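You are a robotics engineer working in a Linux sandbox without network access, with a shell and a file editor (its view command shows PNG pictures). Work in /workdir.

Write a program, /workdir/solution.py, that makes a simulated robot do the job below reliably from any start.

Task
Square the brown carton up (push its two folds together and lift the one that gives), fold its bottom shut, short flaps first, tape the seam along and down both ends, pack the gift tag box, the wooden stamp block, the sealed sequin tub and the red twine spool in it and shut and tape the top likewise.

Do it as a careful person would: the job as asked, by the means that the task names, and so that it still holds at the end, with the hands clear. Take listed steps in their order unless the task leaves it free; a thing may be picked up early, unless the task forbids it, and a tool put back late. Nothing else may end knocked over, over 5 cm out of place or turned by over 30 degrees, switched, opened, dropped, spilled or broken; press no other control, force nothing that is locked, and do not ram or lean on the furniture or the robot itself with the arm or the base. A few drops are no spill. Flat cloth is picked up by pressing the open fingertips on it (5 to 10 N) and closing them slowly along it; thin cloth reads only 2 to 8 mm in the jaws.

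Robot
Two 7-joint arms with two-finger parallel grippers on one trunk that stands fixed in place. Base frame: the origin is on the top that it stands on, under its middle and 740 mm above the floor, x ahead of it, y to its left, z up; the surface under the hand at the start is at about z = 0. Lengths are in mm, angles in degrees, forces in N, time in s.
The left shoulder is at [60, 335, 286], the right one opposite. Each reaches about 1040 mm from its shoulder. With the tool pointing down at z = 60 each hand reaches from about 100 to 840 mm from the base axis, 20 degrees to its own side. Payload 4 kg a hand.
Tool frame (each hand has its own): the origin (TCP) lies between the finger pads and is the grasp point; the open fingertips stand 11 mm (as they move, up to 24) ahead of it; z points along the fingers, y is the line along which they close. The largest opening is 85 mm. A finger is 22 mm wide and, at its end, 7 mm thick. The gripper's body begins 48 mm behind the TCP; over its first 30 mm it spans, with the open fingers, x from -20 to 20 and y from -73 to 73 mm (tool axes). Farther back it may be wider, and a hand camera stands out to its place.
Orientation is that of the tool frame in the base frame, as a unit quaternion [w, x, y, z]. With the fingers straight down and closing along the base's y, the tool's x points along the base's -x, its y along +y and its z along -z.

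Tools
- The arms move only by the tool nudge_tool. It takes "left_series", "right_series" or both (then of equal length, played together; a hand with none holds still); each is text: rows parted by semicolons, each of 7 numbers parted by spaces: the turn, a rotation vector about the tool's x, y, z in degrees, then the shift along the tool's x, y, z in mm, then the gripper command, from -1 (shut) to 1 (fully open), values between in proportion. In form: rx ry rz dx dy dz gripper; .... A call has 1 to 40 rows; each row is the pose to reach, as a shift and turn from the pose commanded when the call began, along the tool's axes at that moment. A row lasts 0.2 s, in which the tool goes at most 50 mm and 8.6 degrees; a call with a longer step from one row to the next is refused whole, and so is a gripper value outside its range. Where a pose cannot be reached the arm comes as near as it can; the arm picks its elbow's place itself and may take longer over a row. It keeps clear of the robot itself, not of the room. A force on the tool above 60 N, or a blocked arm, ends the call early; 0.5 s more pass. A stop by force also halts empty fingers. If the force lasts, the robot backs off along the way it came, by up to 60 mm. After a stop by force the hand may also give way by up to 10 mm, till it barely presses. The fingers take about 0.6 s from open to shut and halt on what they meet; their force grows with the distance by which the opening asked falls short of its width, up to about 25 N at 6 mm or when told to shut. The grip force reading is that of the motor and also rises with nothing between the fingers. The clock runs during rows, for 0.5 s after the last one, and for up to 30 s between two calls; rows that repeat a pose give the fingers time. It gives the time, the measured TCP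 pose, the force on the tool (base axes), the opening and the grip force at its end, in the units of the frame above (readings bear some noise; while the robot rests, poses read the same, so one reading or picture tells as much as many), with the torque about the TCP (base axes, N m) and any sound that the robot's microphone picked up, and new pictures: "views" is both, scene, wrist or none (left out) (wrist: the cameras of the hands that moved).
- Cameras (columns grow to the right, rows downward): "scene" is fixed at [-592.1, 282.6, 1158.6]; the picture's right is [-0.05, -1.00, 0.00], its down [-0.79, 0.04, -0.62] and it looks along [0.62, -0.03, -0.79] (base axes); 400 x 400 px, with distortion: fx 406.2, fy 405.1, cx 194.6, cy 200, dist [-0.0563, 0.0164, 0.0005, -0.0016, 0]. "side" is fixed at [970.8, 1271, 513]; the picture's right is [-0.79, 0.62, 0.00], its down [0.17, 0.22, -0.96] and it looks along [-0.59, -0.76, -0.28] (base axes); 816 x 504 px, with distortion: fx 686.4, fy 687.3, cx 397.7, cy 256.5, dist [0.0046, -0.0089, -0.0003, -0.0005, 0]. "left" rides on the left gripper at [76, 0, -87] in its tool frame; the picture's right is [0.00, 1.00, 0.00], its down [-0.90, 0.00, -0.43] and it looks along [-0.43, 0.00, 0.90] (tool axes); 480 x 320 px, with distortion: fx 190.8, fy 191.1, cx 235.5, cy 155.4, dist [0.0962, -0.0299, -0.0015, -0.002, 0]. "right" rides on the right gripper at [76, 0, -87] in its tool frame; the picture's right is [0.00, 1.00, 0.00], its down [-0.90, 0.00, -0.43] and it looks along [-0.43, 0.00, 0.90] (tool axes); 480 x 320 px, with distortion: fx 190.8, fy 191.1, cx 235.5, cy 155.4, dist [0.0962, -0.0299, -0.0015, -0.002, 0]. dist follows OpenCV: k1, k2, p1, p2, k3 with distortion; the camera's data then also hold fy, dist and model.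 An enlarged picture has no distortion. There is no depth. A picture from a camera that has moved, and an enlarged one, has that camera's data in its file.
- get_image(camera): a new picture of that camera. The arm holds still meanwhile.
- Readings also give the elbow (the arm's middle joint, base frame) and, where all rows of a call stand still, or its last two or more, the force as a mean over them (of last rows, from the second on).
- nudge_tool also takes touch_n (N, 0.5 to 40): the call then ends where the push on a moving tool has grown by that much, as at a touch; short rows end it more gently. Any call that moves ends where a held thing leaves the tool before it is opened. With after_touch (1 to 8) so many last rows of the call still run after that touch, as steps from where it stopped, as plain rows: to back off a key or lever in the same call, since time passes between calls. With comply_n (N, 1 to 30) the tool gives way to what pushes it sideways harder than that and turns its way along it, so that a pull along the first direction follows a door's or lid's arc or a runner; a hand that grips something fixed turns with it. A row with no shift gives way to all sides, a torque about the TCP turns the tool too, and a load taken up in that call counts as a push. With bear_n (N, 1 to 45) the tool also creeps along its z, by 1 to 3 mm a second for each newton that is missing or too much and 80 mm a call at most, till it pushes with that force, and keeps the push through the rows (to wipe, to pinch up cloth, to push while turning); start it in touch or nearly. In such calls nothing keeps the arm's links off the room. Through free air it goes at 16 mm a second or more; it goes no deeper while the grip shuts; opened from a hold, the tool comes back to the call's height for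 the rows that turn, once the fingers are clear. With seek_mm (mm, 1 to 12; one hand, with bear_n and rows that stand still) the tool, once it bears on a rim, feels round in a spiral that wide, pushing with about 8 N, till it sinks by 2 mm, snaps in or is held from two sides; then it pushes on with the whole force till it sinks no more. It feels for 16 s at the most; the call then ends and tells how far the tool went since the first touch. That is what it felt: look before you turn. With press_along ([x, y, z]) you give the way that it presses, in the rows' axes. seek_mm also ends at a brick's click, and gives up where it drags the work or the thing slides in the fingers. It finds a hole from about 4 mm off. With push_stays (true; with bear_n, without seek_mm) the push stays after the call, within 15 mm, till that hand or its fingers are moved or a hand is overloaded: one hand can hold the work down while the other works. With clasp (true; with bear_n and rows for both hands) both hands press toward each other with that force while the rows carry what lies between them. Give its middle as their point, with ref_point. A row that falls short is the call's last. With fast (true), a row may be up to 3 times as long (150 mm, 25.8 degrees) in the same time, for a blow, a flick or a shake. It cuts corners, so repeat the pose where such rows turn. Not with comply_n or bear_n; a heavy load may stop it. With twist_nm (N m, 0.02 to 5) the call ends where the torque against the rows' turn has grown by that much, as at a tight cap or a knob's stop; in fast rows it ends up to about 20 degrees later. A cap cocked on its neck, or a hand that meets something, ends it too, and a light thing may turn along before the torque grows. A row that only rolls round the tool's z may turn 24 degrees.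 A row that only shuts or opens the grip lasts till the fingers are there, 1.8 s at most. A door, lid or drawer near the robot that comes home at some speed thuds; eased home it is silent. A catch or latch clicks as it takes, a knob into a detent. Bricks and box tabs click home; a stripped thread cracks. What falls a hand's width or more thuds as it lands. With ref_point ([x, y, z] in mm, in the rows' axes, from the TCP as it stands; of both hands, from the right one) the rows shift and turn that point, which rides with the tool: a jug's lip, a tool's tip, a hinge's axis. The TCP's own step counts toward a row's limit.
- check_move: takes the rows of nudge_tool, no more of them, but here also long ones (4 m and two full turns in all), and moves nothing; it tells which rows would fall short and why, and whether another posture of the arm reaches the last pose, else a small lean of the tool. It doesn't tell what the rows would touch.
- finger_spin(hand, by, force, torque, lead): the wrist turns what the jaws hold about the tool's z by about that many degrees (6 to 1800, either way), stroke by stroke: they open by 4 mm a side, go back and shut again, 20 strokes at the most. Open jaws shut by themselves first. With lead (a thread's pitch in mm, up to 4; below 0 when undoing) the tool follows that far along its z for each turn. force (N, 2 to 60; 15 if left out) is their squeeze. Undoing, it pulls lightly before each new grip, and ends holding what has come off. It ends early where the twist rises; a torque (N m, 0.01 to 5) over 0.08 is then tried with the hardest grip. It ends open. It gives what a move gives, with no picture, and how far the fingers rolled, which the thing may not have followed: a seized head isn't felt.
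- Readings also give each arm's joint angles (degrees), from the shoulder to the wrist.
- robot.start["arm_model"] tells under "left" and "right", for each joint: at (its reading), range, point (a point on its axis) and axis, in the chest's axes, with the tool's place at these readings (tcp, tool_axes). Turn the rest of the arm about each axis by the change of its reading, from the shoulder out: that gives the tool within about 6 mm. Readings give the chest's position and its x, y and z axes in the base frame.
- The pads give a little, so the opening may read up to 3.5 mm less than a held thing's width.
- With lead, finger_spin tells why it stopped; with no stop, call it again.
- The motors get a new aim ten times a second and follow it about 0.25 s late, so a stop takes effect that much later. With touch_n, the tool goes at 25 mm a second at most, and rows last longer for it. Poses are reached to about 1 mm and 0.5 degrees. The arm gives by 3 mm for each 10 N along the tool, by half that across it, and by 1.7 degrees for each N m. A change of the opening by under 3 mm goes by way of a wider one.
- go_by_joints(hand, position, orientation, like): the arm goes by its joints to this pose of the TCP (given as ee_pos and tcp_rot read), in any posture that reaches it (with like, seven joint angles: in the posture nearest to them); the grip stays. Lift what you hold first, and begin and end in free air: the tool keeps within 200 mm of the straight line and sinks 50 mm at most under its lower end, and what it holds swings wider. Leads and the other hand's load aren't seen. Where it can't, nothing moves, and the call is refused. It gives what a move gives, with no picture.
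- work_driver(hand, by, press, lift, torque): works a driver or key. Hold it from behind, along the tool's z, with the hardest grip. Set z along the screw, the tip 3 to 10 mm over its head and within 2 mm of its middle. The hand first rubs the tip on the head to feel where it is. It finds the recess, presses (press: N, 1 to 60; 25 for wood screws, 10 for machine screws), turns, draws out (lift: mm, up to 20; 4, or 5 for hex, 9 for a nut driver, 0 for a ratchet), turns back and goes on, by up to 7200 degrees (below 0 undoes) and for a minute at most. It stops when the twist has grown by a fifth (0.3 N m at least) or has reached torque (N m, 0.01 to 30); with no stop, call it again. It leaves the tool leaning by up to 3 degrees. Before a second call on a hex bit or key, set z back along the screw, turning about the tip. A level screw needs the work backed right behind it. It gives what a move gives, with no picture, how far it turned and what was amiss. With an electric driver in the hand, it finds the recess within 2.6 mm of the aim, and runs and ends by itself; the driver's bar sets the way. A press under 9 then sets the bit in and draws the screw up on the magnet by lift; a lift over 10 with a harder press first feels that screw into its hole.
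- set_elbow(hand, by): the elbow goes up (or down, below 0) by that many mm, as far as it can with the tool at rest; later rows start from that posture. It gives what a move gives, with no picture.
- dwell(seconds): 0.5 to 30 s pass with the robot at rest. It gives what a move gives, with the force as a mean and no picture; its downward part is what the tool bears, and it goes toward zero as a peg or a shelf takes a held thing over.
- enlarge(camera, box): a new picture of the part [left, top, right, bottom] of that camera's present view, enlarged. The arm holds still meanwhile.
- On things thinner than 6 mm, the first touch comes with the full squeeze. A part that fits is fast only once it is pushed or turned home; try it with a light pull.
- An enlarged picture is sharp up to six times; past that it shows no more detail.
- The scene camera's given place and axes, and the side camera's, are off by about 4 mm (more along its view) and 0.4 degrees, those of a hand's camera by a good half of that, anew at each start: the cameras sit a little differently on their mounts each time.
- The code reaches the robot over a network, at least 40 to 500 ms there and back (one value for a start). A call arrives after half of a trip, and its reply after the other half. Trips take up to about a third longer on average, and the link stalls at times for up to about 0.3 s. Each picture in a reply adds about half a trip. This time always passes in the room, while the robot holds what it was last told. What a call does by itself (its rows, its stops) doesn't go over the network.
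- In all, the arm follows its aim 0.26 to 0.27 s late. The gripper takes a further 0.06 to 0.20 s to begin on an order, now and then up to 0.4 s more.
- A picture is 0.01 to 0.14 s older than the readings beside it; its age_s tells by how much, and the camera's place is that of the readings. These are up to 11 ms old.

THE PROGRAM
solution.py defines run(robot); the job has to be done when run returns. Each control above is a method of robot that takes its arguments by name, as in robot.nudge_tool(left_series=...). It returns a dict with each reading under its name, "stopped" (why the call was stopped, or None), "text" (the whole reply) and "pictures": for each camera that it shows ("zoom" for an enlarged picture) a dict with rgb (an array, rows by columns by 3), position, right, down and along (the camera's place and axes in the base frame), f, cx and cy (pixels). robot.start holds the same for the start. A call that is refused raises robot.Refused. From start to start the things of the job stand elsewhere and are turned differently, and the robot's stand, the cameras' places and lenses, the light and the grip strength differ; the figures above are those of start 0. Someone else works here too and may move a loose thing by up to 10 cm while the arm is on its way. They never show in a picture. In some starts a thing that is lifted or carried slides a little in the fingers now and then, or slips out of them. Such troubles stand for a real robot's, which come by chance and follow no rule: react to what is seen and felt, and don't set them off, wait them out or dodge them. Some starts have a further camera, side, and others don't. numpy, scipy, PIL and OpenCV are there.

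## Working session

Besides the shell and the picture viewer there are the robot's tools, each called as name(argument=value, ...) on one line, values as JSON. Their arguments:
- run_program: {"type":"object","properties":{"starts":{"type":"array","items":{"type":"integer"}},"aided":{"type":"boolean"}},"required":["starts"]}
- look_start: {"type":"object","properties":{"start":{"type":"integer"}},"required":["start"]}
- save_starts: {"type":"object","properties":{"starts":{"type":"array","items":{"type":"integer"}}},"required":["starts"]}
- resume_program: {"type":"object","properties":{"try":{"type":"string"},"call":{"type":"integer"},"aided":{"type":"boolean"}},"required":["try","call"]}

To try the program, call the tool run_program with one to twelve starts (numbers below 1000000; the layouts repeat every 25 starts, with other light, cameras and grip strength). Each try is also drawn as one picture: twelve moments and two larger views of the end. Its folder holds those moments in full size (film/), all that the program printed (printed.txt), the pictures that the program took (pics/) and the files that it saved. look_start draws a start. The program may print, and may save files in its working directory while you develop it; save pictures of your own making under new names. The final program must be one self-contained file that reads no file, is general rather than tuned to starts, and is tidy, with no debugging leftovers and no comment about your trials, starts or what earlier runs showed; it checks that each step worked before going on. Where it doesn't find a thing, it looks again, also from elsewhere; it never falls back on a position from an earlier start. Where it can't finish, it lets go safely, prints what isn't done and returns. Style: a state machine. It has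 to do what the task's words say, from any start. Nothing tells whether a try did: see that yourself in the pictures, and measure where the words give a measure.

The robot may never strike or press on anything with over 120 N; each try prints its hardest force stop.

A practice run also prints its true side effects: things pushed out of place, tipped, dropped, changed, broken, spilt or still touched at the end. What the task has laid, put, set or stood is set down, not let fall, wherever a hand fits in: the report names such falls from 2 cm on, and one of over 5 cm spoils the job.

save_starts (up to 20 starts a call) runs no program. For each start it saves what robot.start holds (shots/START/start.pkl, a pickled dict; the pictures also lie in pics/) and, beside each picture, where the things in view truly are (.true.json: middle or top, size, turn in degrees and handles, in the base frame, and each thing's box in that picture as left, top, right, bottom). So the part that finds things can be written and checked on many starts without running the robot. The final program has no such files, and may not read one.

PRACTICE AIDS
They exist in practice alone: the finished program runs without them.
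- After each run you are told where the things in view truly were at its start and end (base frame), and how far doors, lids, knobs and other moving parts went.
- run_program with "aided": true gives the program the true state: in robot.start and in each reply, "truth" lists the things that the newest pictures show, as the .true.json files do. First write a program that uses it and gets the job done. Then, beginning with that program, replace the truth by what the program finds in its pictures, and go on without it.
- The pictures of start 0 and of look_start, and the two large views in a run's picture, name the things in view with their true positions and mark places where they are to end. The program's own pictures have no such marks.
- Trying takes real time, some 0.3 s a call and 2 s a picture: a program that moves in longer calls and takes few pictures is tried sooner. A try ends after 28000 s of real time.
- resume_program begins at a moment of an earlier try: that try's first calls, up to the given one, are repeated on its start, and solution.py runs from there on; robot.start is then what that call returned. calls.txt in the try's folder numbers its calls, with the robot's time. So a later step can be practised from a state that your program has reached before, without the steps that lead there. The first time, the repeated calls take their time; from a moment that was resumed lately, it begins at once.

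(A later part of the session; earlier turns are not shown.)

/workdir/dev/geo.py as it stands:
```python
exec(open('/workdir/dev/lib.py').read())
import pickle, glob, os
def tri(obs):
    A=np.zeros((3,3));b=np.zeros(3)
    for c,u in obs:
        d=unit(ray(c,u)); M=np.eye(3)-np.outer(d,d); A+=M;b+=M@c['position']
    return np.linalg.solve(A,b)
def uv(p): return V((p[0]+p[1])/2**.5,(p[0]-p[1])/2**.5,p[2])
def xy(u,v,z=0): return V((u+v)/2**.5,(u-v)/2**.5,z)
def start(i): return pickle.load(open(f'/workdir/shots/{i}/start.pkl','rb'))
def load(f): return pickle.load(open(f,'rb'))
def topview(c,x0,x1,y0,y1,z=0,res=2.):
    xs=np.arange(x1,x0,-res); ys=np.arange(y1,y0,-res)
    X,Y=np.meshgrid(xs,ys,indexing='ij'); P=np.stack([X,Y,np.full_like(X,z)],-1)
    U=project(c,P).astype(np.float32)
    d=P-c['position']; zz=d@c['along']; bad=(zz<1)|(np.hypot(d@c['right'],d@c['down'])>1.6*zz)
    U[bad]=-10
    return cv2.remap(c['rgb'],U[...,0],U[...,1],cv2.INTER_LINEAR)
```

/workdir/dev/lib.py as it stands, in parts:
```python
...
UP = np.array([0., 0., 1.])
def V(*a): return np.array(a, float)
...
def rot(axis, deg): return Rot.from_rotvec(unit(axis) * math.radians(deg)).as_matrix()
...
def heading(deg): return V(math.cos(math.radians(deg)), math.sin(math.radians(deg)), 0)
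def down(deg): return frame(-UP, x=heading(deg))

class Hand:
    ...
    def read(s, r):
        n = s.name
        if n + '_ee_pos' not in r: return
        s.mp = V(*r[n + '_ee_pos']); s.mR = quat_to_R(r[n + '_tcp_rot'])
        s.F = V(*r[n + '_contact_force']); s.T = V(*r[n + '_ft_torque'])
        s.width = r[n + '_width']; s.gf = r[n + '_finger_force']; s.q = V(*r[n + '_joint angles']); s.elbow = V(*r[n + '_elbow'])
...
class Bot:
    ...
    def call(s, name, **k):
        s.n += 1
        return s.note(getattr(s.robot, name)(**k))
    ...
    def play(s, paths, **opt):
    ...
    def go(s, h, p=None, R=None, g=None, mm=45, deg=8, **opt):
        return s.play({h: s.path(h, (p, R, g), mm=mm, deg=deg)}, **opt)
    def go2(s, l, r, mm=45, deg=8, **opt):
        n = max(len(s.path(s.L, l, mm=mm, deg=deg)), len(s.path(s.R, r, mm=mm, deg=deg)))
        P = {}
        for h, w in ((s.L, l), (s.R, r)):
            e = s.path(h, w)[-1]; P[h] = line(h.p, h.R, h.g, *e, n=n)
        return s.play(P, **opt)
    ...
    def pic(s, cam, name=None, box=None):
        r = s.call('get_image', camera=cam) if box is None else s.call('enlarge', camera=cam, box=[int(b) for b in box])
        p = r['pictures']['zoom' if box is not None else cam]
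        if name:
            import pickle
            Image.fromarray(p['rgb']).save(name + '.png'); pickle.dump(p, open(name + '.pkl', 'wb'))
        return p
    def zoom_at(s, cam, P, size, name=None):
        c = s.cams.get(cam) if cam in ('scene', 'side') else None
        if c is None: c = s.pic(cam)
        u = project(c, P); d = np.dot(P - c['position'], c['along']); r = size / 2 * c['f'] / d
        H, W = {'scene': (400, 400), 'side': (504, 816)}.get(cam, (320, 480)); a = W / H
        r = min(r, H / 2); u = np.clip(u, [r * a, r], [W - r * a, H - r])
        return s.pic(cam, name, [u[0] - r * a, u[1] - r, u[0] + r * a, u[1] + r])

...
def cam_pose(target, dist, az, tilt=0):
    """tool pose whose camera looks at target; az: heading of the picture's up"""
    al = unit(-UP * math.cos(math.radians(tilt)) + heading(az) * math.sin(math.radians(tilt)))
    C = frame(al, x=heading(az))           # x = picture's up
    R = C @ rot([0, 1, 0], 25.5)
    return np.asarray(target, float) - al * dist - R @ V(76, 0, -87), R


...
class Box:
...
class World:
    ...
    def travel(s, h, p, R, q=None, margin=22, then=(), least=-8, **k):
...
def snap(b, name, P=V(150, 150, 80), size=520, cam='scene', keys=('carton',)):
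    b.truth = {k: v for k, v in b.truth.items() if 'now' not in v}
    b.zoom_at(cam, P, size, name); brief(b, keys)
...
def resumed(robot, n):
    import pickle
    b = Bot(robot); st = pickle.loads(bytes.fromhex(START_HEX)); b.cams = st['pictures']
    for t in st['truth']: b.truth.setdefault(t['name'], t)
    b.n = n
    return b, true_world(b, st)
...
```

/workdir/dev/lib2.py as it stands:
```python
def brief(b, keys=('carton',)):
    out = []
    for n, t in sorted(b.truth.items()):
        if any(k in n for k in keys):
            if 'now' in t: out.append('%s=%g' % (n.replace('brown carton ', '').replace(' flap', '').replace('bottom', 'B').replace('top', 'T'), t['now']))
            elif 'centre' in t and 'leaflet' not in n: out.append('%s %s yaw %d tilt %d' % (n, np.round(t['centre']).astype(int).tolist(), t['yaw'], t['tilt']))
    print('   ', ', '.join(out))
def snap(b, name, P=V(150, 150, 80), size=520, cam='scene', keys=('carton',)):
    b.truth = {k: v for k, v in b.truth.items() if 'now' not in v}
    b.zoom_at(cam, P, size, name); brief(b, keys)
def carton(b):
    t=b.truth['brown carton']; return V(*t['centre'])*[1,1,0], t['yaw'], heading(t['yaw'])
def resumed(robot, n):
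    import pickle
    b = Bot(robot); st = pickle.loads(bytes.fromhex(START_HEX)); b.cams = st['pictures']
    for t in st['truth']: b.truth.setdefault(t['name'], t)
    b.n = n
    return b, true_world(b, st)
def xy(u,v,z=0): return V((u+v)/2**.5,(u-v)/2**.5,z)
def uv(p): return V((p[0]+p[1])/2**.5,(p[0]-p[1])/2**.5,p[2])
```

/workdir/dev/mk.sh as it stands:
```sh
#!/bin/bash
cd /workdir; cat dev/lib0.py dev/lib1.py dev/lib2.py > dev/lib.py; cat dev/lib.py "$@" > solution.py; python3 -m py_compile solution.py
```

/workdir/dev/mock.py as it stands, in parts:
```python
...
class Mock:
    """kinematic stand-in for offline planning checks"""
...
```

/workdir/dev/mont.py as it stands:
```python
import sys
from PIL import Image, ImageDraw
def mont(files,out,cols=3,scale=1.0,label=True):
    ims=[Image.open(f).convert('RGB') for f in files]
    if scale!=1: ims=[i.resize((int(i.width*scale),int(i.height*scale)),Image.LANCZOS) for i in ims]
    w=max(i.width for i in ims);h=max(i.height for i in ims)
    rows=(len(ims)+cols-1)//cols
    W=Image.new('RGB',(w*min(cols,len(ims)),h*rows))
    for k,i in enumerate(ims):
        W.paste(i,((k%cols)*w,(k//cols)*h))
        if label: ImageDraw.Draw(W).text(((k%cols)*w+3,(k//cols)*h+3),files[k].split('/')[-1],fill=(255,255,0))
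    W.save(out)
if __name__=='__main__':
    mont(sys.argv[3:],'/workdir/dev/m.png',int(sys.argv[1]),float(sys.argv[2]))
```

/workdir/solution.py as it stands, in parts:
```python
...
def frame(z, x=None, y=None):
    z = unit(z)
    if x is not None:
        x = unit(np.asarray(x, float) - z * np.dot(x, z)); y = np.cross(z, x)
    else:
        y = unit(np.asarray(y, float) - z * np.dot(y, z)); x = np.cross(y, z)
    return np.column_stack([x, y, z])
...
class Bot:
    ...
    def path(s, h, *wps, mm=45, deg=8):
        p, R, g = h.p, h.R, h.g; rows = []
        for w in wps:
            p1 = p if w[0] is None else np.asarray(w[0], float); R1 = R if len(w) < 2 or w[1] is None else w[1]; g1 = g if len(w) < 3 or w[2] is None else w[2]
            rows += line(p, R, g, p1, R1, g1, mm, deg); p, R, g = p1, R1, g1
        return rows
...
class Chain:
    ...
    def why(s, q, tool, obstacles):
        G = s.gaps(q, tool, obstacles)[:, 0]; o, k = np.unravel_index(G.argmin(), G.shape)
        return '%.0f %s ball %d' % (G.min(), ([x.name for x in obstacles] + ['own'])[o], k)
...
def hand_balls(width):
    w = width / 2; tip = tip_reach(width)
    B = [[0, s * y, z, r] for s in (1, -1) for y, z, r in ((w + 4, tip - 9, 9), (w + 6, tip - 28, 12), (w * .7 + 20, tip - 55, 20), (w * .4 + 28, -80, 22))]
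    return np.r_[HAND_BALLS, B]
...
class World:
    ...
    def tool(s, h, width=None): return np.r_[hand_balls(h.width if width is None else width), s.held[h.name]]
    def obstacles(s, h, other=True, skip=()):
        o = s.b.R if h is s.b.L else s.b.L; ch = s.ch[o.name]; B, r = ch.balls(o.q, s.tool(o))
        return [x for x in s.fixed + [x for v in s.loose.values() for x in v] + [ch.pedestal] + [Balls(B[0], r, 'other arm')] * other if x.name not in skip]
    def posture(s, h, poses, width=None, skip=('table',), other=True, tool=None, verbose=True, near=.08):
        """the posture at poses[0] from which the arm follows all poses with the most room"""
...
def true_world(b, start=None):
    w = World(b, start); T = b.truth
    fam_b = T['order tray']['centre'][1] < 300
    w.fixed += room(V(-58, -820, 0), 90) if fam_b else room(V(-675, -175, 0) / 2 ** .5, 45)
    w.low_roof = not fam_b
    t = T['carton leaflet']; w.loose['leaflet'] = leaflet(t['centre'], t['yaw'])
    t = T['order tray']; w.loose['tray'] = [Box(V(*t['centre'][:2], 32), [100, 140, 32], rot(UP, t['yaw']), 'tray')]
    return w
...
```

resume_program(try="021_start13", call=26, aided=true)

```text
start 13: the program ran to its end; ended at 56 s after 10 calls; force stops 0; side effects: order box right is still touched; order box left is still touched; picture: runs/022_start13/film.png
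truly, at the start (base frame, mm): brown carton middle [113.0, 198.0, 2.0], turned -135.0 degrees; gift tag box middle [307.0, 579.0, 20.0], turned 48.0 degrees; brown carton inside top [82.0, 230.0, 79.0], turned -135.0 degrees; wooden stamp block middle [396.0, 427.0, 16.0], turned 41.0 degrees; sealed sequin tub middle [458.0, 497.0, 29.0], turned 45.0 degrees; red twine spool middle [375.0, 526.0, 34.0], turned -135.0 degrees; carton leaflet middle [325.0, -14.0, 133.0], turned -135.0 degrees; order tray middle [371.0, 515.0, 5.0], turned 45.0 degrees
truly, at the end (base frame, mm): brown carton middle [281.0, 300.0, 3.0], turned -134.0 degrees; gift tag box middle [312.0, 586.0, 20.0], turned 52.0 degrees; brown carton inside top [248.0, 330.0, 80.0], turned -134.0 degrees; wooden stamp block middle [408.0, 438.0, 16.0], turned 44.0 degrees; sealed sequin tub middle [466.0, 510.0, 29.0], turned 48.0 degrees; red twine spool middle [382.0, 536.0, 34.0], turned -132.0 degrees; brown carton left wall middle [314.0, 335.0, 49.0], turned to 33.9 degrees (shut 90.0, open 0.0); brown carton left top flap middle [376.0, 276.0, 49.0], turned to 0.0 degrees (shut 90.0, open 0.0); brown carton left bottom flap middle [252.0, 393.0, 49.0], turned to 0.0 degrees (shut 90.0, open 0.0); brown carton back wall middle [194.0, 209.0, 89.0], turned to 146.1 degrees (shut 90.0, open 0.0); brown carton right top flap middle [223.0, 115.0, 43.0], turned to -0.0 degrees (shut 90.0, open 0.0); brown carton right bottom flap middle [100.0, 232.0, 43.0], turned to 0.1 degrees (shut 90.0, open 0.0); order tray middle [380.0, 526.0, 5.0], turned 48.0 degrees; brown carton back top flap middle [259.0, 148.0, 89.0], turned to 0.4 degrees (shut 90.0, open 0.0); brown carton front top flap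 middle [345.0, 239.0, 3.0], turned to 0.1 degrees (shut 90.0, open 0.0); brown carton front bottom flap middle [216.0, 361.0, 3.0], turned to 0.2 degrees (shut 90.0, open 0.0)
truly, parts that move: brown carton left top flap turns from 90 (shut) to 0 (open) degrees: 0 at the start, 0 to 0 on the way, 0 at the end; brown carton front top flap turns from 90 (shut) to 0 (open) degrees: 0 at the start, 0 to 0.1 on the way, 0.1 at the end; brown carton back top flap turns from 90 (shut) to 0 (open) degrees: 0 at the start, 0 to 0.5 on the way, 0.4 at the end; brown carton left wall turns from 90 (shut) to 0 (open) degrees: 2 at the start, 2 to 33.9 on the way, 33.9 at the end; brown carton back wall turns from 90 (shut) to 0 (open) degrees: 178 at the start, 146.1 to 178 on the way, 146.1 at the end; brown carton left bottom flap turns from 90 (shut) to 0 (open) degrees: 0 at the start, 0 to 0 on the way, 0 at the end; brown carton front bottom flap turns from 90 (shut) to 0 (open) degrees: 0 at the start, 0 to 0.2 on the way, 0.2 at the end; brown carton back bottom flap turns from 90 (shut) to 0 (open) degrees: 0 at the start, 0 to 0 on the way, 0 at the end
#27 t46 r [ 98.4 104.3  35.5] err 3.5/0.3 F [-16.9 -22.5   1.1] w 42.9 q [ -76  -45 -146  105  -36   44   -2]  
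   L [365.5 387.5  27. ] [18.  20.7  0.7]
    brown carton [283, 301, 3] yaw -133 tilt 1, back B=0, back T=0.4, back wall=173.5, front B=0.2, front T=0.1, left B=0, left T=0, left wall=6.5, right B=0.1
#29 t48 r [ 99.8 106.1  51.7] err 2.6/0.2 F [-16.6 -21.7   3.7] w 42.9 q [ -76  -43 -144  104  -35   47   -3]  
   L [365.6 387.7  26.9] [17.2 21.8 -1.4]
    brown carton [282, 301, 3] yaw -133 tilt 1, back B=0, back T=0.4, back wall=167.2, front T=0.1, left B=0, left T=0, left wall=12.8, right B=0.1, right T=-0
#31 t51 r [102.6 109.1  68. ] err 4.3/0.4 F [-16.6 -21.6   5.8] w 42.9 q [ -75  -42 -143  103  -34   49   -4]  
   L [365.6 387.7  26.7] [18.2 20.9 -0.6]
    brown carton [282, 301, 3] yaw -133 tilt 1, back B=0, back T=0.4, back wall=160.6, front T=0.1, left B=0, left T=0, left wall=19.4, right B=0.1, right T=-0
#33 t53 r [106.3 113.3  85. ] err 5.9/0.4 F [-15.6 -20.9   8.5] w 43.6 q [ -74  -41 -141  102  -32   51   -5]  
   L [365.2 387.3  26.6] [17.  21.  -1.5]
    brown carton [282, 300, 3] yaw -134 tilt 1, back B=0, back T=0.4, back wall=153.6, front T=0.1, left B=0, left T=0, left wall=26.4, right B=0.1, right T=-0
#35 t55 r [111.7 119.6 102.1] err 8.6/0.4 F [-13.6 -17.7  11.4] w 43.6 q [ -74  -40 -140  100  -31   54   -6]  
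   L [364.5 387.   26.5] [16.8 20.5 -1.1]
    brown carton [281, 300, 3] yaw -134 tilt 1, back T=0.4, back wall=146.1, front B=0.2, front T=0.1, left B=0, left T=0, left wall=33.9, right B=0.1, right T=-0
```

```bash
cd /workdir && cat > dev/e3.py <<'E'
def run(robot):
    b,w=resumed(robot,36); L,R_=b.L,b.R; L.g=R_.g=0
    ex=heading(-134); P=V(200,230,80)
    H=V(281,300,3)+ex*110
    def at(th,r=150): return H+ex*(r*math.cos(math.radians(th))+14)+UP*(r*math.sin(math.radians(th))+15)
    print(at(34),R_.p)
    off=(R_.p-at(34)); off-=ex*(off@ex); off[2]=0
    def arc(a,e): b.play({R_:[(at(t,148)+off,R_.R,0) for t in np.linspace(a,e,int(abs(e-a)/4)+2)[1:]]})
    arc(34,55); print('   L',L.mp,L.F); snap(b,'p55',P)
    arc(55,75); print('   L',L.mp,L.F); snap(b,'p75',P)
    b.go(R_,R_.p+ex*40+UP*10,mm=5); snap(b,'r1',P)
    b.go(R_,R_.p+ex*20+UP*20,mm=5); snap(b,'r2',P)
    b.call('dwell',seconds=10); snap(b,'r3',P)
E
dev/mk.sh dev/hex_start.py dev/e3.py; tail -3 runs/022_start13/calls.txt | cut -c1-150
```

```text
34 53.1 s enlarge
35 55.0 s nudge_tool
36 55.2 s enlarge
```

resume_program(try="022_start13", call=36, aided=true)

```text
start 13: the program ran to its end; ended at 78 s after 10 calls; force stops 0; side effects: order box right is still touched; order box left is still touched; picture: runs/023_start13/film.png
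truly, at the start (base frame, mm): brown carton middle [113.0, 198.0, 2.0], turned -135.0 degrees; gift tag box middle [307.0, 579.0, 20.0], turned 48.0 degrees; brown carton inside top [82.0, 230.0, 79.0], turned -135.0 degrees; wooden stamp block middle [396.0, 427.0, 16.0], turned 41.0 degrees; sealed sequin tub middle [458.0, 497.0, 29.0], turned 45.0 degrees; red twine spool middle [375.0, 526.0, 34.0], turned -135.0 degrees; carton leaflet middle [325.0, -14.0, 133.0], turned -135.0 degrees; order tray middle [371.0, 515.0, 5.0], turned 45.0 degrees
truly, at the end (base frame, mm): brown carton middle [274.0, 296.0, 23.0], turned -133.0 degrees; gift tag box middle [312.0, 586.0, 20.0], turned 52.0 degrees; brown carton inside top [251.0, 337.0, 98.0], turned -133.0 degrees; wooden stamp block middle [408.0, 438.0, 16.0], turned 44.0 degrees; sealed sequin tub middle [466.0, 510.0, 29.0], turned 48.0 degrees; red twine spool middle [382.0, 536.0, 34.0], turned -132.0 degrees; brown carton left wall middle [328.0, 354.0, 73.0], turned to 55.0 degrees (shut 90.0, open 0.0); brown carton left top flap middle [390.0, 296.0, 73.0], turned to 0.0 degrees (shut 90.0, open 0.0); brown carton left bottom flap middle [266.0, 412.0, 73.0], turned to 0.0 degrees (shut 90.0, open 0.0); brown carton right top flap middle [240.0, 136.0, 113.0], turned to -0.1 degrees (shut 90.0, open 0.0); brown carton right bottom flap middle [116.0, 252.0, 113.0], turned to 0.0 degrees (shut 90.0, open 0.0); brown carton back wall middle [233.0, 252.0, 163.0], turned to 125.0 degrees (shut 90.0, open 0.0); order tray middle [380.0, 526.0, 5.0], turned 48.0 degrees; brown carton front top flap middle [339.0, 235.0, 23.0], turned to 0.1 degrees (shut 90.0, open 0.0); brown carton back top flap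 middle [298.0, 191.0, 163.0], turned to 0.4 degrees (shut 90.0, open 0.0); brown carton front bottom flap middle [209.0, 357.0, 23.0], turned to 0.4 degrees (shut 90.0, open 0.0)
truly, parts that move: brown carton left wall turns from 90 (shut) to 0 (open) degrees: 2 at the start, 2 to 86 on the way, 55 at the end; brown carton left top flap turns from 90 (shut) to 0 (open) degrees: 0 at the start, 0 to 0 on the way, 0 at the end; brown carton back wall turns from 90 (shut) to 0 (open) degrees: 178 at the start, 94 to 178 on the way, 125 at the end; brown carton left bottom flap turns from 90 (shut) to 0 (open) degrees: 0 at the start, 0 to 0 on the way, 0 at the end; brown carton back top flap turns from 90 (shut) to 0 (open) degrees: 0.4 at the start, 0.4 to 0.4 on the way, 0.4 at the end; brown carton front top flap turns from 90 (shut) to 0 (open) degrees: 0.1 at the start, 0.1 to 0.1 on the way, 0.1 at the end; brown carton back bottom flap turns from 90 (shut) to 0 (open) degrees: 0 at the start, 0 to 1 on the way, 0.8 at the end; brown carton front bottom flap turns from 90 (shut) to 0 (open) degrees: 0 at the start, 0 to 0.4 on the way, 0.4 at the end
[108.5 121.3 101.9] [111.5 119.5 101.9]
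#37 t58 r [145.4 153.9 138.6] err 9.6/1.4 F [-3.2 -3.4  1.1] w 40.9 q [ -77  -40 -138   91  -29   61   -6]  
   L [352.2 378.   24.5] [ 3.6  4.1 -0.1]
    brown carton [267, 288, 6] yaw -133 tilt 2, back B=0.1, back T=0.4, back wall=114.6, front B=0.4, front T=0.1, left B=0, left T=0, left wall=65.4, right T=-0.1
#39 t61 r [165.4 176.1 159.4] err 7.3/0.8 F [-10.  -15.9   1.4] w 40.9 q [ -81  -42 -138   83  -28   67   -6]  
   L [360.3 384.   29.4] [13.7 17.   6.5]
    brown carton [248, 268, 10] yaw -133 tilt 4, back B=1, back T=0.4, back wall=94, front T=0.1, left B=0, left T=0, left wall=86, right B=0, right T=-0.1
#41 t63 r [163.9 174.2 159.7] err 32.5/0.9 F [-2.8 -4.2  1. ] w 40.9 q [ -81  -41 -138   83  -29   67   -6] stopped in row 1 (right hand): the held thing left the tool 
    brown carton [256, 277, 11] yaw -133 tilt 5, back B=0.9, back T=0.4, back wall=100.2, front T=0.1, left B=0, left T=0, left wall=79.8, right B=0, right T=-0.1
#43 t66 r [150.9 160.3 180.1] err 1.1/0.3 F [-0.6 -0.8 -0.7] w 42.7 q [ -78  -38 -137   85  -27   68   -8]  
    brown carton [274, 296, 23] yaw -133 tilt 11, back B=0.8, back T=0.4, back wall=125, front B=0.4, front T=0.1, left B=0, left T=0, left wall=55, right T=-0.1
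    brown carton [274, 296, 23] yaw -133 tilt 11, back B=0.8, back T=0.4, back wall=125, front B=0.4, front T=0.1, left B=0, left T=0, left wall=55, right T=-0.1
```

```bash
cd /workdir && python3 dev/mont.py 3 1.2 runs/023_start13/p55.png runs/023_start13/p75.png runs/023_start13/r3.png; ls runs/023_start13/film | tail -3
```

```text
09_77s.png
10_78s.png
11_78s.png
```

View /workdir/dev/m.png

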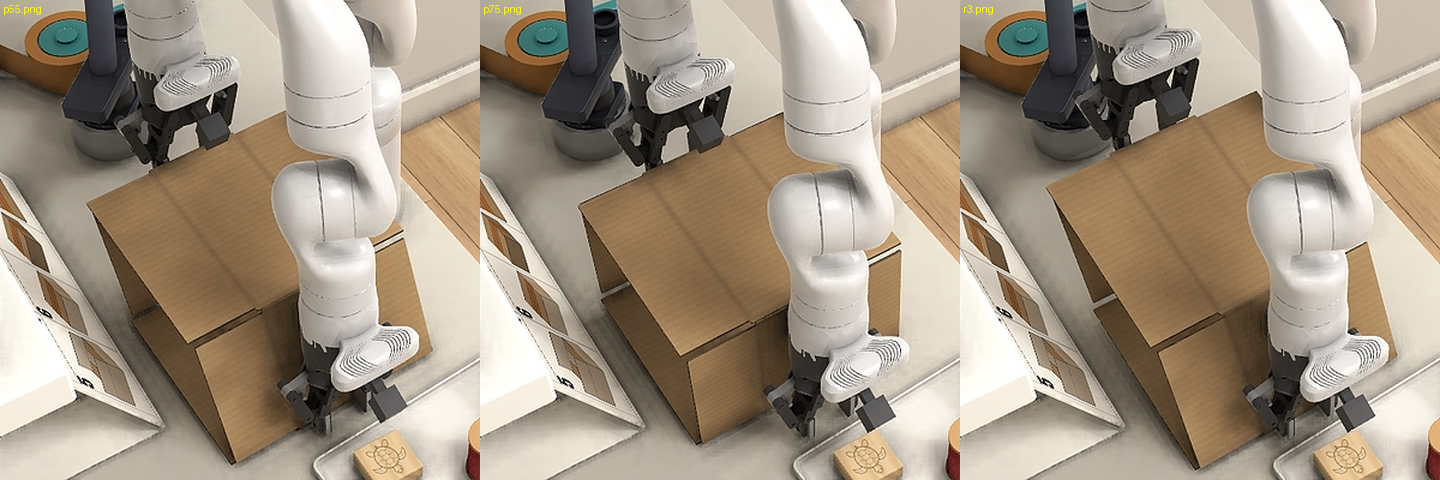

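```bash
cd /workdir && cat > dev/e3.py <<'E'
def run(robot):
    b,w=resumed(robot,36); L,R_=b.L,b.R; L.g=R_.g=0
    ex=heading(-134); P=V(200,230,150)
    H=V(281,300,3)+ex*110
    cs=lambda a:(math.cos(math.radians(a)),math.sin(math.radians(a)))
    def at(th,al):
        c,s=cs(al); l=H+220*(-c*ex+s*UP)-ex*14+UP*22
        c,s=cs(th-al); r=H+150*(c*ex+s*UP)+ex*14+UP*15
        return l,r
    l,r=at(34,0); print(l,L.p,r,R_.p); ey=np.cross(UP,ex); ol=ey*((L.p-l)@ey); orr=ey*((R_.p-r)@ey)
    RL,RR=L.R.copy(),R_.R.copy(); state=[34,0,0]
    def arc(th,al,tilt=0,sq=2):
        n=int(max(abs(th-state[0]),abs(al-state[1]),abs(tilt-state[2]))/3)+1; rl=[];rr=[]
        for k in range(1,n+1):
            t,a,ti=np.array(state)+(V(th,al,tilt)-state)*k/n; l,r=at(t,a); Q=rot(ey,-ti)
            rl.append((l-UP*18+Q@UP*18+ol+ex*sq,Q@RL,0)); rr.append((r+orr-ex*sq,RR,0))
        b.play({L:rl,R_:rr}); state[:]=th,al,tilt; snap(b,'p%d_%d'%(th,al),P,600)
    arc(45,12,0,5); arc(70,32,5,3); arc(95,48,15); arc(115,58,20); arc(130,65,20); arc(110,40,20); arc(95,15,20); arc(90,0,20)
    b.go2((L.p-ex*15+UP*5,),(R_.p+ex*40,),mm=5); snap(b,'r1',P,600)
    b.go(R_,R_.p+ex*20+UP*40); b.call('dwell',seconds=10); snap(b,'r3',P,600)
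E
dev/mk.sh dev/hex_start.py dev/e3.py; python3 - <<'E'
import re
s=open('/workdir/dev/lib2.py').read()
s=s.replace("if 'now' in t: out.append","if 'now' in t and abs(t['now'])<1.5 or 'back wall' in n and 'brown carton left wall' in b.truth: continue\n            if 'now' in t: out.append")
open('/workdir/dev/lib2.py','w').write(s)
E
dev/mk.sh dev/hex_start.py dev/e3.py
```

```text
(no output)
```

resume_program(try="022_start13", call=36, aided=true)

```text
start 13: the program ran to its end; ended at 94 s after 21 calls; force stops 0; side effects: order tray is still touched; picture: runs/024_start13/film.png
truly, at the start (base frame, mm): brown carton middle [113.0, 198.0, 2.0], turned -135.0 degrees; gift tag box middle [307.0, 579.0, 20.0], turned 48.0 degrees; brown carton inside top [82.0, 230.0, 79.0], turned -135.0 degrees; wooden stamp block middle [396.0, 427.0, 16.0], turned 41.0 degrees; sealed sequin tub middle [458.0, 497.0, 29.0], turned 45.0 degrees; red twine spool middle [375.0, 526.0, 34.0], turned -135.0 degrees; carton leaflet middle [325.0, -14.0, 133.0], turned -135.0 degrees; order tray middle [371.0, 515.0, 5.0], turned 45.0 degrees
truly, at the end (base frame, mm): brown carton middle [275.0, 294.0, 2.0], turned -133.0 degrees; gift tag box middle [322.0, 585.0, 20.0], turned 53.0 degrees; brown carton inside top [242.0, 325.0, 79.0], turned -133.0 degrees; wooden stamp block middle [421.0, 440.0, 16.0], turned 45.0 degrees; sealed sequin tub middle [478.0, 514.0, 29.0], turned 49.0 degrees; red twine spool middle [393.0, 538.0, 34.0], turned -130.0 degrees; brown carton left wall middle [345.0, 369.0, 78.0], turned to 83.0 degrees (shut 90.0, open 0.0); brown carton left top flap middle [407.0, 311.0, 78.0], turned to 0.0 degrees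 (shut 90.0, open 0.0); brown carton left bottom flap middle [283.0, 427.0, 78.0], turned to 0.0 degrees (shut 90.0, open 0.0); order tray middle [391.0, 527.0, 5.0], turned 50.0 degrees; brown carton right wall middle [192.0, 206.0, 78.0], turned to 83.0 degrees (shut 90.0, open 0.0); brown carton right top flap middle [254.0, 148.0, 78.0], turned to -0.0 degrees (shut 90.0, open 0.0); brown carton right bottom flap middle [130.0, 264.0, 78.0], turned to 0.1 degrees (shut 90.0, open 0.0); brown carton back wall middle [262.0, 281.0, 154.0], turned to 97.0 degrees (shut 90.0, open 0.0); brown carton front top flap middle [340.0, 234.0, 2.0], turned to 0.1 degrees (shut 90.0, open 0.0); brown carton front bottom flap middle [210.0, 355.0, 2.0], turned to 0.2 degrees (shut 90.0, open 0.0)
truly, parts that move: brown carton left wall turns from 90 (shut) to 0 (open) degrees: 33.9 at the start, 33.9 to 135.1 on the way, 83 at the end; brown carton right wall turns from 90 (shut) to 0 (open) degrees: 33.9 at the start, 33.9 to 135 on the way, 83 at the end; brown carton left top flap turns from 90 (shut) to 0 (open) degrees: 0 at the start, 0 to 0 on the way, 0 at the end; brown carton left bottom flap turns from 90 (shut) to 0 (open) degrees: 0 at the start, 0 to 0 on the way, 0 at the end; brown carton back wall turns from 90 (shut) to 0 (open) degrees: 146.1 at the start, 45 to 146.1 on the way, 97 at the end; brown carton right top flap turns from 90 (shut) to 0 (open) degrees: -0 at the start, -0 to -0 on the way, -0 at the end; brown carton right bottom flap turns from 90 (shut) to 0 (open) degrees: 0.1 at the start, 0.1 to 0.1 on the way, 0.1 at the end; brown carton back top flap turns from 90 (shut) to 0 (open) degrees: 0.4 at the start, 0.4 to 0.4 on the way, 0.4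 at the end
.1 361.6 144.4] err 6.1/1.5 F [6.5 9.3 5.5] w 42.5 q [ -2  13   9 128  -6  42 -32]  
#39 t60 r [122.  131.8 111.1] err 7.9/0.9 F [-5.7 -5.9  5.4] w 41.9 q [ -75  -40 -139   98  -31   55   -5]  
    brown carton [266, 286, 63] yaw -133 tilt 34, left wall=79.6, right wall=79.5
#41 t64 l [311.6 333.5 188.9] err 8.6/2.1 F [ 2.1  1.8 -0.5] w 42.5 q [ -4  10   8 122 -11  60 -29]  
#41 t64 r [131.  138.4 127.5] err 4.0/1.3 F [-3.  -1.7  1.6] w 41.6 q [ -75  -39 -138   95  -30   58   -6]  
    brown carton [253, 271, 86] yaw -133 tilt 50, left wall=101.9, right wall=101.9
#43 t66 l [298.8 319.8 209.1] err 2.5/0.2 F [ 6.   4.6 -7. ] w 42.2 q [ -4   8   8 121 -12  66 -29]  
#43 t66 r [145.3 153.8 150.9] err 8.3/4.2 F [-6.1 -7.4 13.8] w 41.6 q [ -76  -38 -137   93  -28   58   -7]  
    brown carton [250, 268, 96] yaw -133 tilt 60, left wall=120.2, right wall=120.2
#45 t69 l [288.4 307.9 221.6] err 9.8/1.2 F [15.  18.1 -9.6] w 42.2 q [ -2   5   7 122 -11  67 -32]  
#45 t69 r [153.1 161.8 156.7] err 4.0/4.7 F [-14.8 -16.9   8.2] w 41.6 q [ -76  -38 -137   91  -28   59   -7]  
    brown carton [243, 260, 105] yaw -133 tilt 63, left wall=135.1, right wall=135
#47 t72 l [332.7 355.  165.2] err 1.5/0.7 F [0.5 0.  0.5] w 42.4 q [ -8  18  10 118 -13  60 -21]  
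#47 t72 r [167.  174.5 157.9] err 4.3/0.5 F [-0.5 -0.5  0.2] w 41.6 q [ -81  -42 -138   83  -29   67   -6]  
    brown carton [264, 283, 75] yaw -133 tilt 42, left wall=113, right wall=113
#49 t76 l [363.3 386.   79.2] err 2.4/0.7 F [0.8 0.4 0.6] w 42.0 q [-13  32   9 117 -17  49 -13]  
#49 t76 r [180.5 191.3 166.3] err 0.6/0.5 F [-0.3 -1.5  1.4] w 42.1 q [ -83  -44 -138   77  -29   71   -6]  
    brown carton [273, 292, 2] yaw -133 tilt 0, left wall=86.9, right wall=86.9
#51 t78 l [371.8 395.2  33.3] err 10.0/2.3 F [ 2.7  8.5 23.9] w 43.8 q [-15  40   8 114 -18  45 -10]  
#51 t78 r [194.9 207.2 168.1] err 4.7/0.7 F [-6.4 -7.   3. ] w 42.1 q [ -87  -46 -140   72  -29   74   -6]  
    brown carton [275, 294, 2] yaw -133 tilt 0, left wall=92.2, right wall=92.2
#53 t81 l [377.4 400.5  29.9] err 4.0/0.7 F [-2.7 -2.3  6.6] w 43.8 q [-15  40   8 114 -18  44 -10]  
#53 t81 r [170.9 181.1 168.1] err 0.1/0.4 F [0.  0.6 0.2] w 41.8 q [ -82  -42 -138   80  -29   70   -6]  
    brown carton [275, 294, 2] yaw -133 tilt 0, left wall=83, right wall=83
#55 t83 r [156.5 165.5 208.4] err 1.4/0.4 F [-0.3  0.  -0.2] w 41.8 q [ -80  -37 -137   81  -26   73   -8]  
    brown carton [275, 294, 2] yaw -133 tilt 0, left wall=83, right wall=83
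```

```bash
cd /workdir && python3 dev/mont.py 4 1 runs/024_start13/p95_48.png runs/024_start13/p115_58.png runs/024_start13/p130_65.png runs/024_start13/r3.png; head -3 runs/024_start13/printed.txt
```

```text
[367.1 389.2  25. ] [364.7 386.9  26.4] [108.5 121.3 101.9] [111.5 119.5 101.9]
#37 t57 l [359.8 382.2  73.4] err 2.7/0.5 F [14.9 18.1  4.1] w 42.5 q [ -2  24   9 134  -7  21 -30]  
#37 t57 r [110.8 118.8 101.3] err 4.1/0.8 F [-17.  -21.6  15.2] w 42.5 q [ -74  -40 -140   99  -31   55   -6]  
```

View /workdir/dev/m.png

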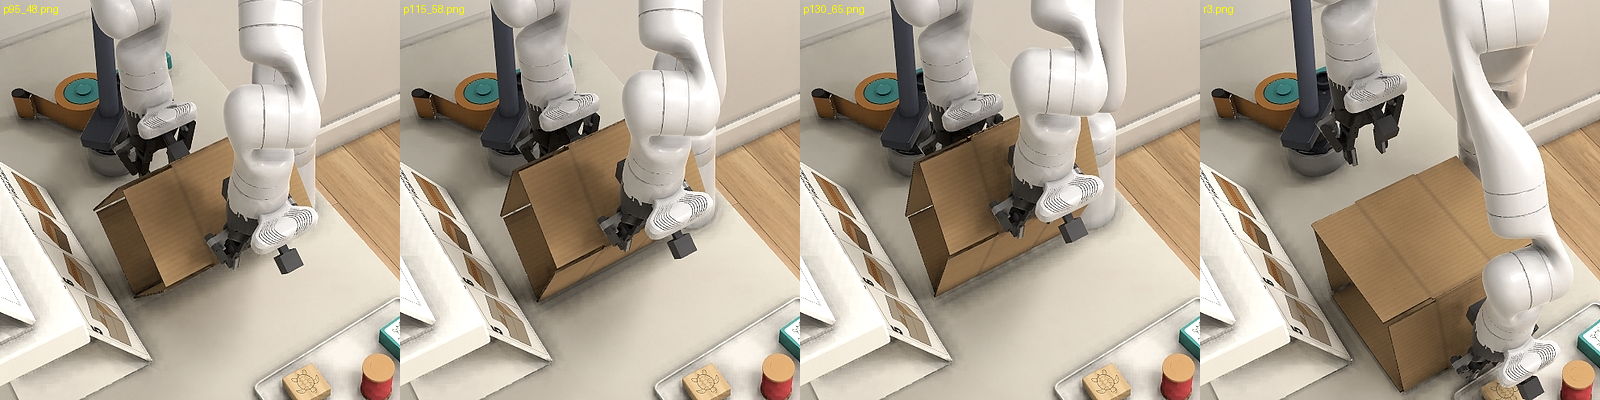

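```bash
cd /workdir
cat > dev/e3.py <<'E'
def run(robot):
    b,w=resumed(robot,57); L,R_=b.L,b.R; L.g=R_.g=0
    b.go(L,L.p+heading(45)*30+UP*250,g=1)
    w.loose['box']=[Box(V(270,290,80),[115,128,80],rot(UP,-133),'box')]
    p,R=cam_pose(V(-110,-90,30),330,-80,0)
    p,R=V(-130,20,260),down(-80)
    w.travel(L,p,R)
    b.pic('left','g0'); print(b.truth.get('teal tape gun'))
    b.zoom_at('scene',V(-80,-130,30),450,'g1'); print(b.truth.get('teal tape gun'))
E
dev/mk.sh dev/hex_start.py dev/e3.py; grep -l gun shots/*/pics/*.true.json | head; grep -h "tape gun" runs/*/printed.txt | head
```

```text
dict_keys(['brown carton', 'gift tag box', 'brown carton inside', 'wooden stamp block', 'sealed sequin tub', 'red twine spool', 'carton leaflet', 'order tray', 'brown carton front top flap', 'brown carton left top flap', 'brown carton left wall', 'brown carton back top flap', 'brown carton back wall', 'brown carton left bottom flap', 'brown carton front bottom flap', 'brown carton back bottom flap', 'teal tape gun'])
{'name': 'teal tape gun', 'centre': [-134.0, -77.0, 29.0], 'size': [307.0, 125.0, 58.0], 'yaw': -45.0, 'tilt': 0, 'foot_top_z': [0.0, 58.0], 'handles': [[-213.0, -23.0, 29.0]]}
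```

```bash
cd /workdir && sed -i 's/p,R=V(-130,20,260),down(-80)/p,R=V(-215,-10,230),down(-45)/' dev/e3.py && dev/mk.sh dev/hex_start.py dev/e3.py; tail -2 runs/024_start13/calls.txt
```

```text
56 93.7 s dwell
57 94.0 s enlarge
```

resume_program(try="024_start13", call=57, aided=true)

```text
start 13: the program ran to its end; ended at 108 s after 8 calls; force stops 0; side effects: none; picture: runs/025_start13/film.png
truly, at the start (base frame, mm): brown carton middle [113.0, 198.0, 2.0], turned -135.0 degrees; gift tag box middle [307.0, 579.0, 20.0], turned 48.0 degrees; brown carton inside top [82.0, 230.0, 79.0], turned -135.0 degrees; wooden stamp block middle [396.0, 427.0, 16.0], turned 41.0 degrees; sealed sequin tub middle [458.0, 497.0, 29.0], turned 45.0 degrees; red twine spool middle [375.0, 526.0, 34.0], turned -135.0 degrees; carton leaflet middle [325.0, -14.0, 133.0], turned -135.0 degrees; order tray middle [371.0, 515.0, 5.0], turned 45.0 degrees
truly, at the end (base frame, mm): brown carton middle [275.0, 294.0, 2.0], turned -133.0 degrees; gift tag box middle [322.0, 586.0, 20.0], turned 54.0 degrees; brown carton inside top [242.0, 325.0, 79.0], turned -133.0 degrees; wooden stamp block middle [422.0, 440.0, 16.0], turned 45.0 degrees; sealed sequin tub middle [478.0, 515.0, 29.0], turned 49.0 degrees; red twine spool middle [394.0, 538.0, 34.0], turned -130.0 degrees; brown carton right wall middle [192.0, 206.0, 78.0], turned to 83.0 degrees (shut 90.0, open 0.0); brown carton right top flap middle [254.0, 148.0, 78.0], turned to -0.0 degrees (shut 90.0, open 0.0); brown carton right bottom flap middle [130.0, 264.0, 78.0], turned to 0.1 degrees (shut 90.0, open 0.0); brown carton back wall middle [262.0, 281.0, 154.0],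 turned to 97.0 degrees (shut 90.0, open 0.0); brown carton back top flap middle [327.0, 220.0, 154.0], turned to 0.4 degrees (shut 90.0, open 0.0); brown carton back bottom flap middle [197.0, 342.0, 154.0], turned to 0.0 degrees (shut 90.0, open 0.0); teal tape gun middle [-134.0, -77.0, 29.0], turned -45.0 degrees; carton leaflet middle [325.0, -14.0, 133.0], turned -135.0 degrees; brown carton front top flap middle [340.0, 234.0, 2.0], turned to 0.1 degrees (shut 90.0, open 0.0); brown carton front bottom flap middle [210.0, 355.0, 2.0], turned to 0.2 degrees (shut 90.0, open 0.0)
truly, parts that move: brown carton left wall turns from 90 (shut) to 0 (open) degrees: 33.9 at the start, 33.9 to 135.1 on the way, 83 at the end; brown carton right wall turns from 90 (shut) to 0 (open) degrees: 33.9 at the start, 33.9 to 135 on the way, 83 at the end; brown carton left top flap turns from 90 (shut) to 0 (open) degrees: 0 at the start, 0 to 0 on the way, 0 at the end; brown carton left bottom flap turns from 90 (shut) to 0 (open) degrees: 0 at the start, 0 to 0 on the way, 0 at the end; brown carton back wall turns from 90 (shut) to 0 (open) degrees: 146.1 at the start, 45 to 146.1 on the way, 97 at the end; brown carton right top flap turns from 90 (shut) to 0 (open) degrees: -0 at the start, -0 to -0 on the way, -0 at the end; brown carton right bottom flap turns from 90 (shut) to 0 (open) degrees: 0.1 at the start, 0.1 to 0.1 on the way, 0.1 at the end; brown carton back top flap turns from 90 (shut) to 0 (open) degrees: 0.4 at the start, 0.4 to 0.4 on the way, 0.4 at the end
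#58 t96 l [397.6 422.3 278.7] err 1.7/0.8 F [0.5 0.2 0.3] w 85.5 q [-13  19  12  92 -10  86 -19]  
posture left [ -8. -58. -79.  93. -57.  98. -29.] score 7 7 mast ball 16 joint room 19
jump refused it found no way there; nothing moved
   wanted [ 20. -45. -32.  90. -28.  98. -17.] got [ 16. -41. -26.  73. -21.  96. -12.]
#63 t107 travelled left [-215.1  -10.5  229.5] [ -8. -58. -79.  93. -57.  98. -29.] margin 6 score 7
{'name': 'teal tape gun', 'centre': [-134.0, -77.0, 29.0], 'size': [307.0, 125.0, 58.0], 'yaw': -45.0, 'tilt': 0, 'foot_top_z': [0.0, 58.0], 'handles': [[-213.0, -23.0, 29.0]]}
{'name': 'teal tape gun', 'centre': [-134.0, -77.0, 29.0], 'size': [307.0, 125.0, 58.0], 'yaw': -45.0, 'tilt': 0, 'foot_top_z': [0.0, 58.0], 'handles': [[-213.0, -23.0, 29.0]]}
```

```bash
cd /workdir && python3 dev/mont.py 2 1.5 runs/025_start13/g0.png runs/025_start13/g1.png
```

```text
(no output)
```

View /workdir/dev/m.png

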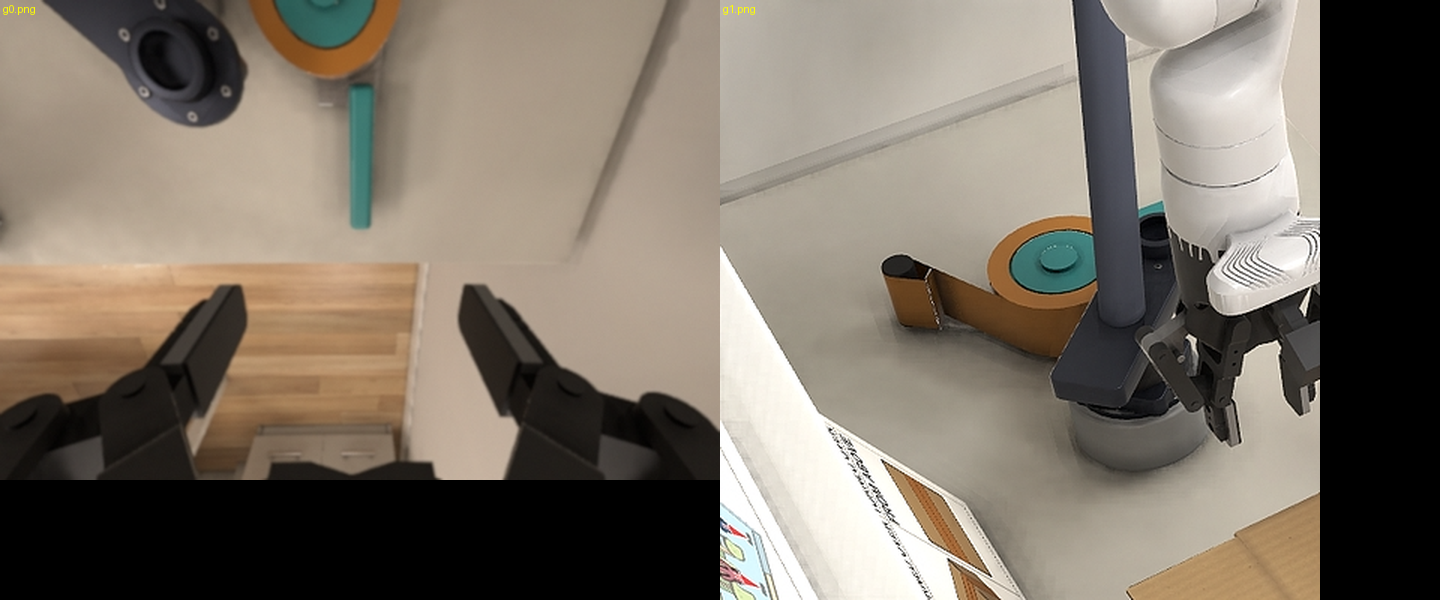

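```bash
cd /workdir && cat >> dev/lib2.py <<'E'
def gun_pose(t): return V(*t['handles'][0]), rot(UP, t['yaw'])
def gun_grip(x, tau, side=1):
    """tool pose in the gun's frame (origin: handle middle at mid height)"""
    z = V(math.sin(math.radians(tau)), 0, -math.cos(math.radians(tau)))
    return V(x, 0, 0) - z * 3, frame(z, y=V(0, -side, 0))
GUN_BALLS = np.array([[-40, 0, 0, 20], [-10, 0, 0, 20], [133, 27, 0, 60], [190, -10, 0, 35], [235, -28, 0, 32]], float)
def held_gun(g): return np.c_[(GUN_BALLS[:, :3] - g[0]) @ g[1], GUN_BALLS[:, 3]]
E
dev/mk.sh dev/e3.py; cat > dev/t.py <<'E'
exec(open('/workdir/dev/geo.py').read())
sys_=__import__('sys'); sys_.path.insert(0,'dev'); from mock import Mock
import solution as S
b=Bot(Mock(13,S)); w=true_world(b)
G,GR=V(-213,-23,29),rot(UP,-45)
for h in (b.L,b.R):
  for x in (0,45):
    for tau in (0,30,55):
      for side in (1,-1):
        g=gun_grip(x,tau,side); p,R=G+GR@g[0],GR@g[1]
        r=w.posture(h,[(p+UP*120,R),(p,R)],width=45,verbose=False,near=0)
        if h is b.R: r=[k for k in r if k[0][1]<0]
        if r: print(h.name,x,tau,side,np.round(r[0][0]),'%.0f'%r[0][1], w.ch[h.name].why(r[0][0],w.tool(h,45),w.obstacles(h,skip=('table',))))
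E
PYTHONPATH=. python3 dev/t.py
```

```text
Traceback (most recent call last):
  File "/workdir/dev/t.py", line 1, in <module>
    exec(open('/workdir/dev/geo.py').read())
    ~~~~^^^^^^^^^^^^^^^^^^^^^^^^^^^^^^^^^^^^
  File "<string>", line 1, in <module>
  File "<string>", line 3, in <module>
ModuleNotFoundError: No module named 'cv2'
```

```bash
cd /workdir && echo $PYTHONPATH; sed -i "s#^sys_=.*#import sys; sys.path[:0]=['/workdir/dev','/workdir']; from mock import Mock#" dev/t.py; python3 dev/t.py
```

```text
left 0 0 1 [160.  35.  49. 101. 150. -58. 126.] 27 27 mast ball 17
left 0 0 -1 [ -26.  -35. -135.   99.  152.  -58.  -54.] 27 27 mast ball 17
left 0 30 1 [  -6.  -40. -134.  100.    3.   50.  -93.] 60 77 bracket ball 32
left 0 30 -1 [  -7.  -39. -136.  100.    5.   50.   85.] 60 77 bracket ball 28
left 0 55 1 [   5.  -55. -132.   97.   19.   56. -115.] 60 76 bracket ball 32
left 0 55 -1 [   1.  -52. -140.   97.   27.   58.   58.] 60 76 bracket ball 28
left 45 0 1 [ -20.  -47. -109.   97.  133.  -71.  147.] 10 10 mast ball 17
left 45 0 -1 [-18. -54. -99.  97. 126. -78. -27.] 9 9 mast ball 17
left 45 30 1 [   2.  -57. -101.  102.  -33.   54.  -55.] 42 47 bracket ball 32
left 45 30 -1 [  4. -64. -93. 101. -43.  60. 134.] 42 47 bracket ball 28
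left 45 55 1 [   1.  -53. -132.  101.   23.   50. -115.] 43 47 bracket ball 32
left 45 55 -1 [   6.  -59. -120.  101.    9.   48.   77.] 43 46 bracket ball 28
right 0 0 1 [ -35.  -26. -157.  106.  167.  -50.   19.] 25 25 mast ball 16
right 0 0 -1 [ -33.  -26. -155.  106.  166.  -51. -159.] 25 25 mast ball 16
right 0 30 1 [ -31.  -50. -142.   75.  -18.   92. -156.] 53 57 endwall ball 9
right 0 30 -1 [ -37.  -47. -155.   76.  -11.   90.   17.] 60 66 mast ball 12
right 45 0 1 [ -82.  -24.  140.  116. -160.  -47.  -14.] 11 11 mast ball 16
right 45 0 -1 [ -10.  -30. -121.  114.  148.  -54. -140.] 12 12 mast ball 16
right 45 30 1 [ -35.  -42. -154.   86.  -10.   85. -162.] 42 47 bracket ball 32
right 45 30 -1 [ -30.  -44. -145.   86.  -15.   86.   23.] 42 47 bracket ball 28
right 45 55 1 [ -39.  -60. -158.   65.   -7.  112. -163.] 20 46 bracket ball 32
right 45 55 -1 [ -42.  -60. -164.   65.   -4.  111.   13.] 22 46 mast ball 10
```

```bash
cd /workdir && cat >> dev/lib2.py <<'E'
ROLLER = V(238, -33, 0)
def gun_at(P, s, lean):
    """gun pose with its roller's middle at P, travelling along s, handle leaning forward by lean"""
    a = math.radians(lean); x = -math.cos(a) * UP - math.sin(a) * s; z = np.cross(UP, s); R = np.column_stack([x, np.cross(z, x), z])
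    return P - R @ ROLLER, R
def tool_at(G, g): return G[0] + G[1] @ g[0], G[1] @ g[1]
E
dev/mk.sh dev/e3.py; cat > dev/t.py <<'E'
exec(open('/workdir/dev/geo.py').read())
import sys; sys.path[:0]=['/workdir/dev','/workdir']; from mock import Mock
import solution as S, itertools,time
b=Bot(Mock(13,S)); w=true_world(b)
res=[];t=time.time()
for h,tau,side,az,C in itertools.product((b.L,b.R),(0,30,55),(1,-1),range(0,360,30),((200,-20),(300,10))):
    g=gun_grip(45,tau,side); s=heading(az); c=xy(*C); H=105
    keys=[(-122,H-45,-20),(-122,H+12,-15),(0,H+12,0),(122,H+12,30),(122,H-50,50)]
    poses=[tool_at(gun_at(c+s*a+UP*z,s,l),g) for a,z,l in keys]
    tool=np.r_[hand_balls(21),held_gun(g)]
    r=w.posture(h,poses,tool=tool,verbose=False,near=0,other=False,skip=('table','tray'))
    if h is b.R: r=[k for k in r if k[0][1]<0]
    if r and r[0][1]>-15: print(h.name,tau,side,az,C,np.round(r[0][0]),'%.0f'%r[0][1])
print(time.time()-t)
E
python3 dev/t.py; python3 -c "
import pickle;print(pickle.load(open('/workdir/shots/0/start.pkl','rb'))['arm_model']['left']['range'])"
```

```text
left 55 1 0 (200, -20) [  50.  -73.  -53.  133.  -36.   66. -171.] -3
left 55 1 30 (300, 10) [  36.  -31.  -82.  134. -168.  -47.  -60.] 3
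left 55 1 240 (300, 10) [-9. 30. -3. 94.  8. 95. 39.] 3
left 55 -1 0 (200, -20) [ 67. -33. -82. 133.   9.  49. -58.] 26
left 55 -1 30 (300, 10) [ -25.  -99.   -7.  135.  136. -112. -118.] 11
left 55 -1 90 (300, 10) [  56.   39.  -58.  101.   55.   98. -124.] 1
left 55 -1 240 (300, 10) [ -31.   37.  -40.   93. -162.  -99.   21.] -1
left 55 -1 330 (200, -20) [ 87. -79. -33. 142. -25.  72.  19.] -6
12.088090896606445
[[-175.0, 175.0], [-126.0, 126.0], [-175.0, 175.0], [2.0, 145.0], [-175.0, 175.0], [-117.0, 117.0], [-175.0, 175.0]]
```

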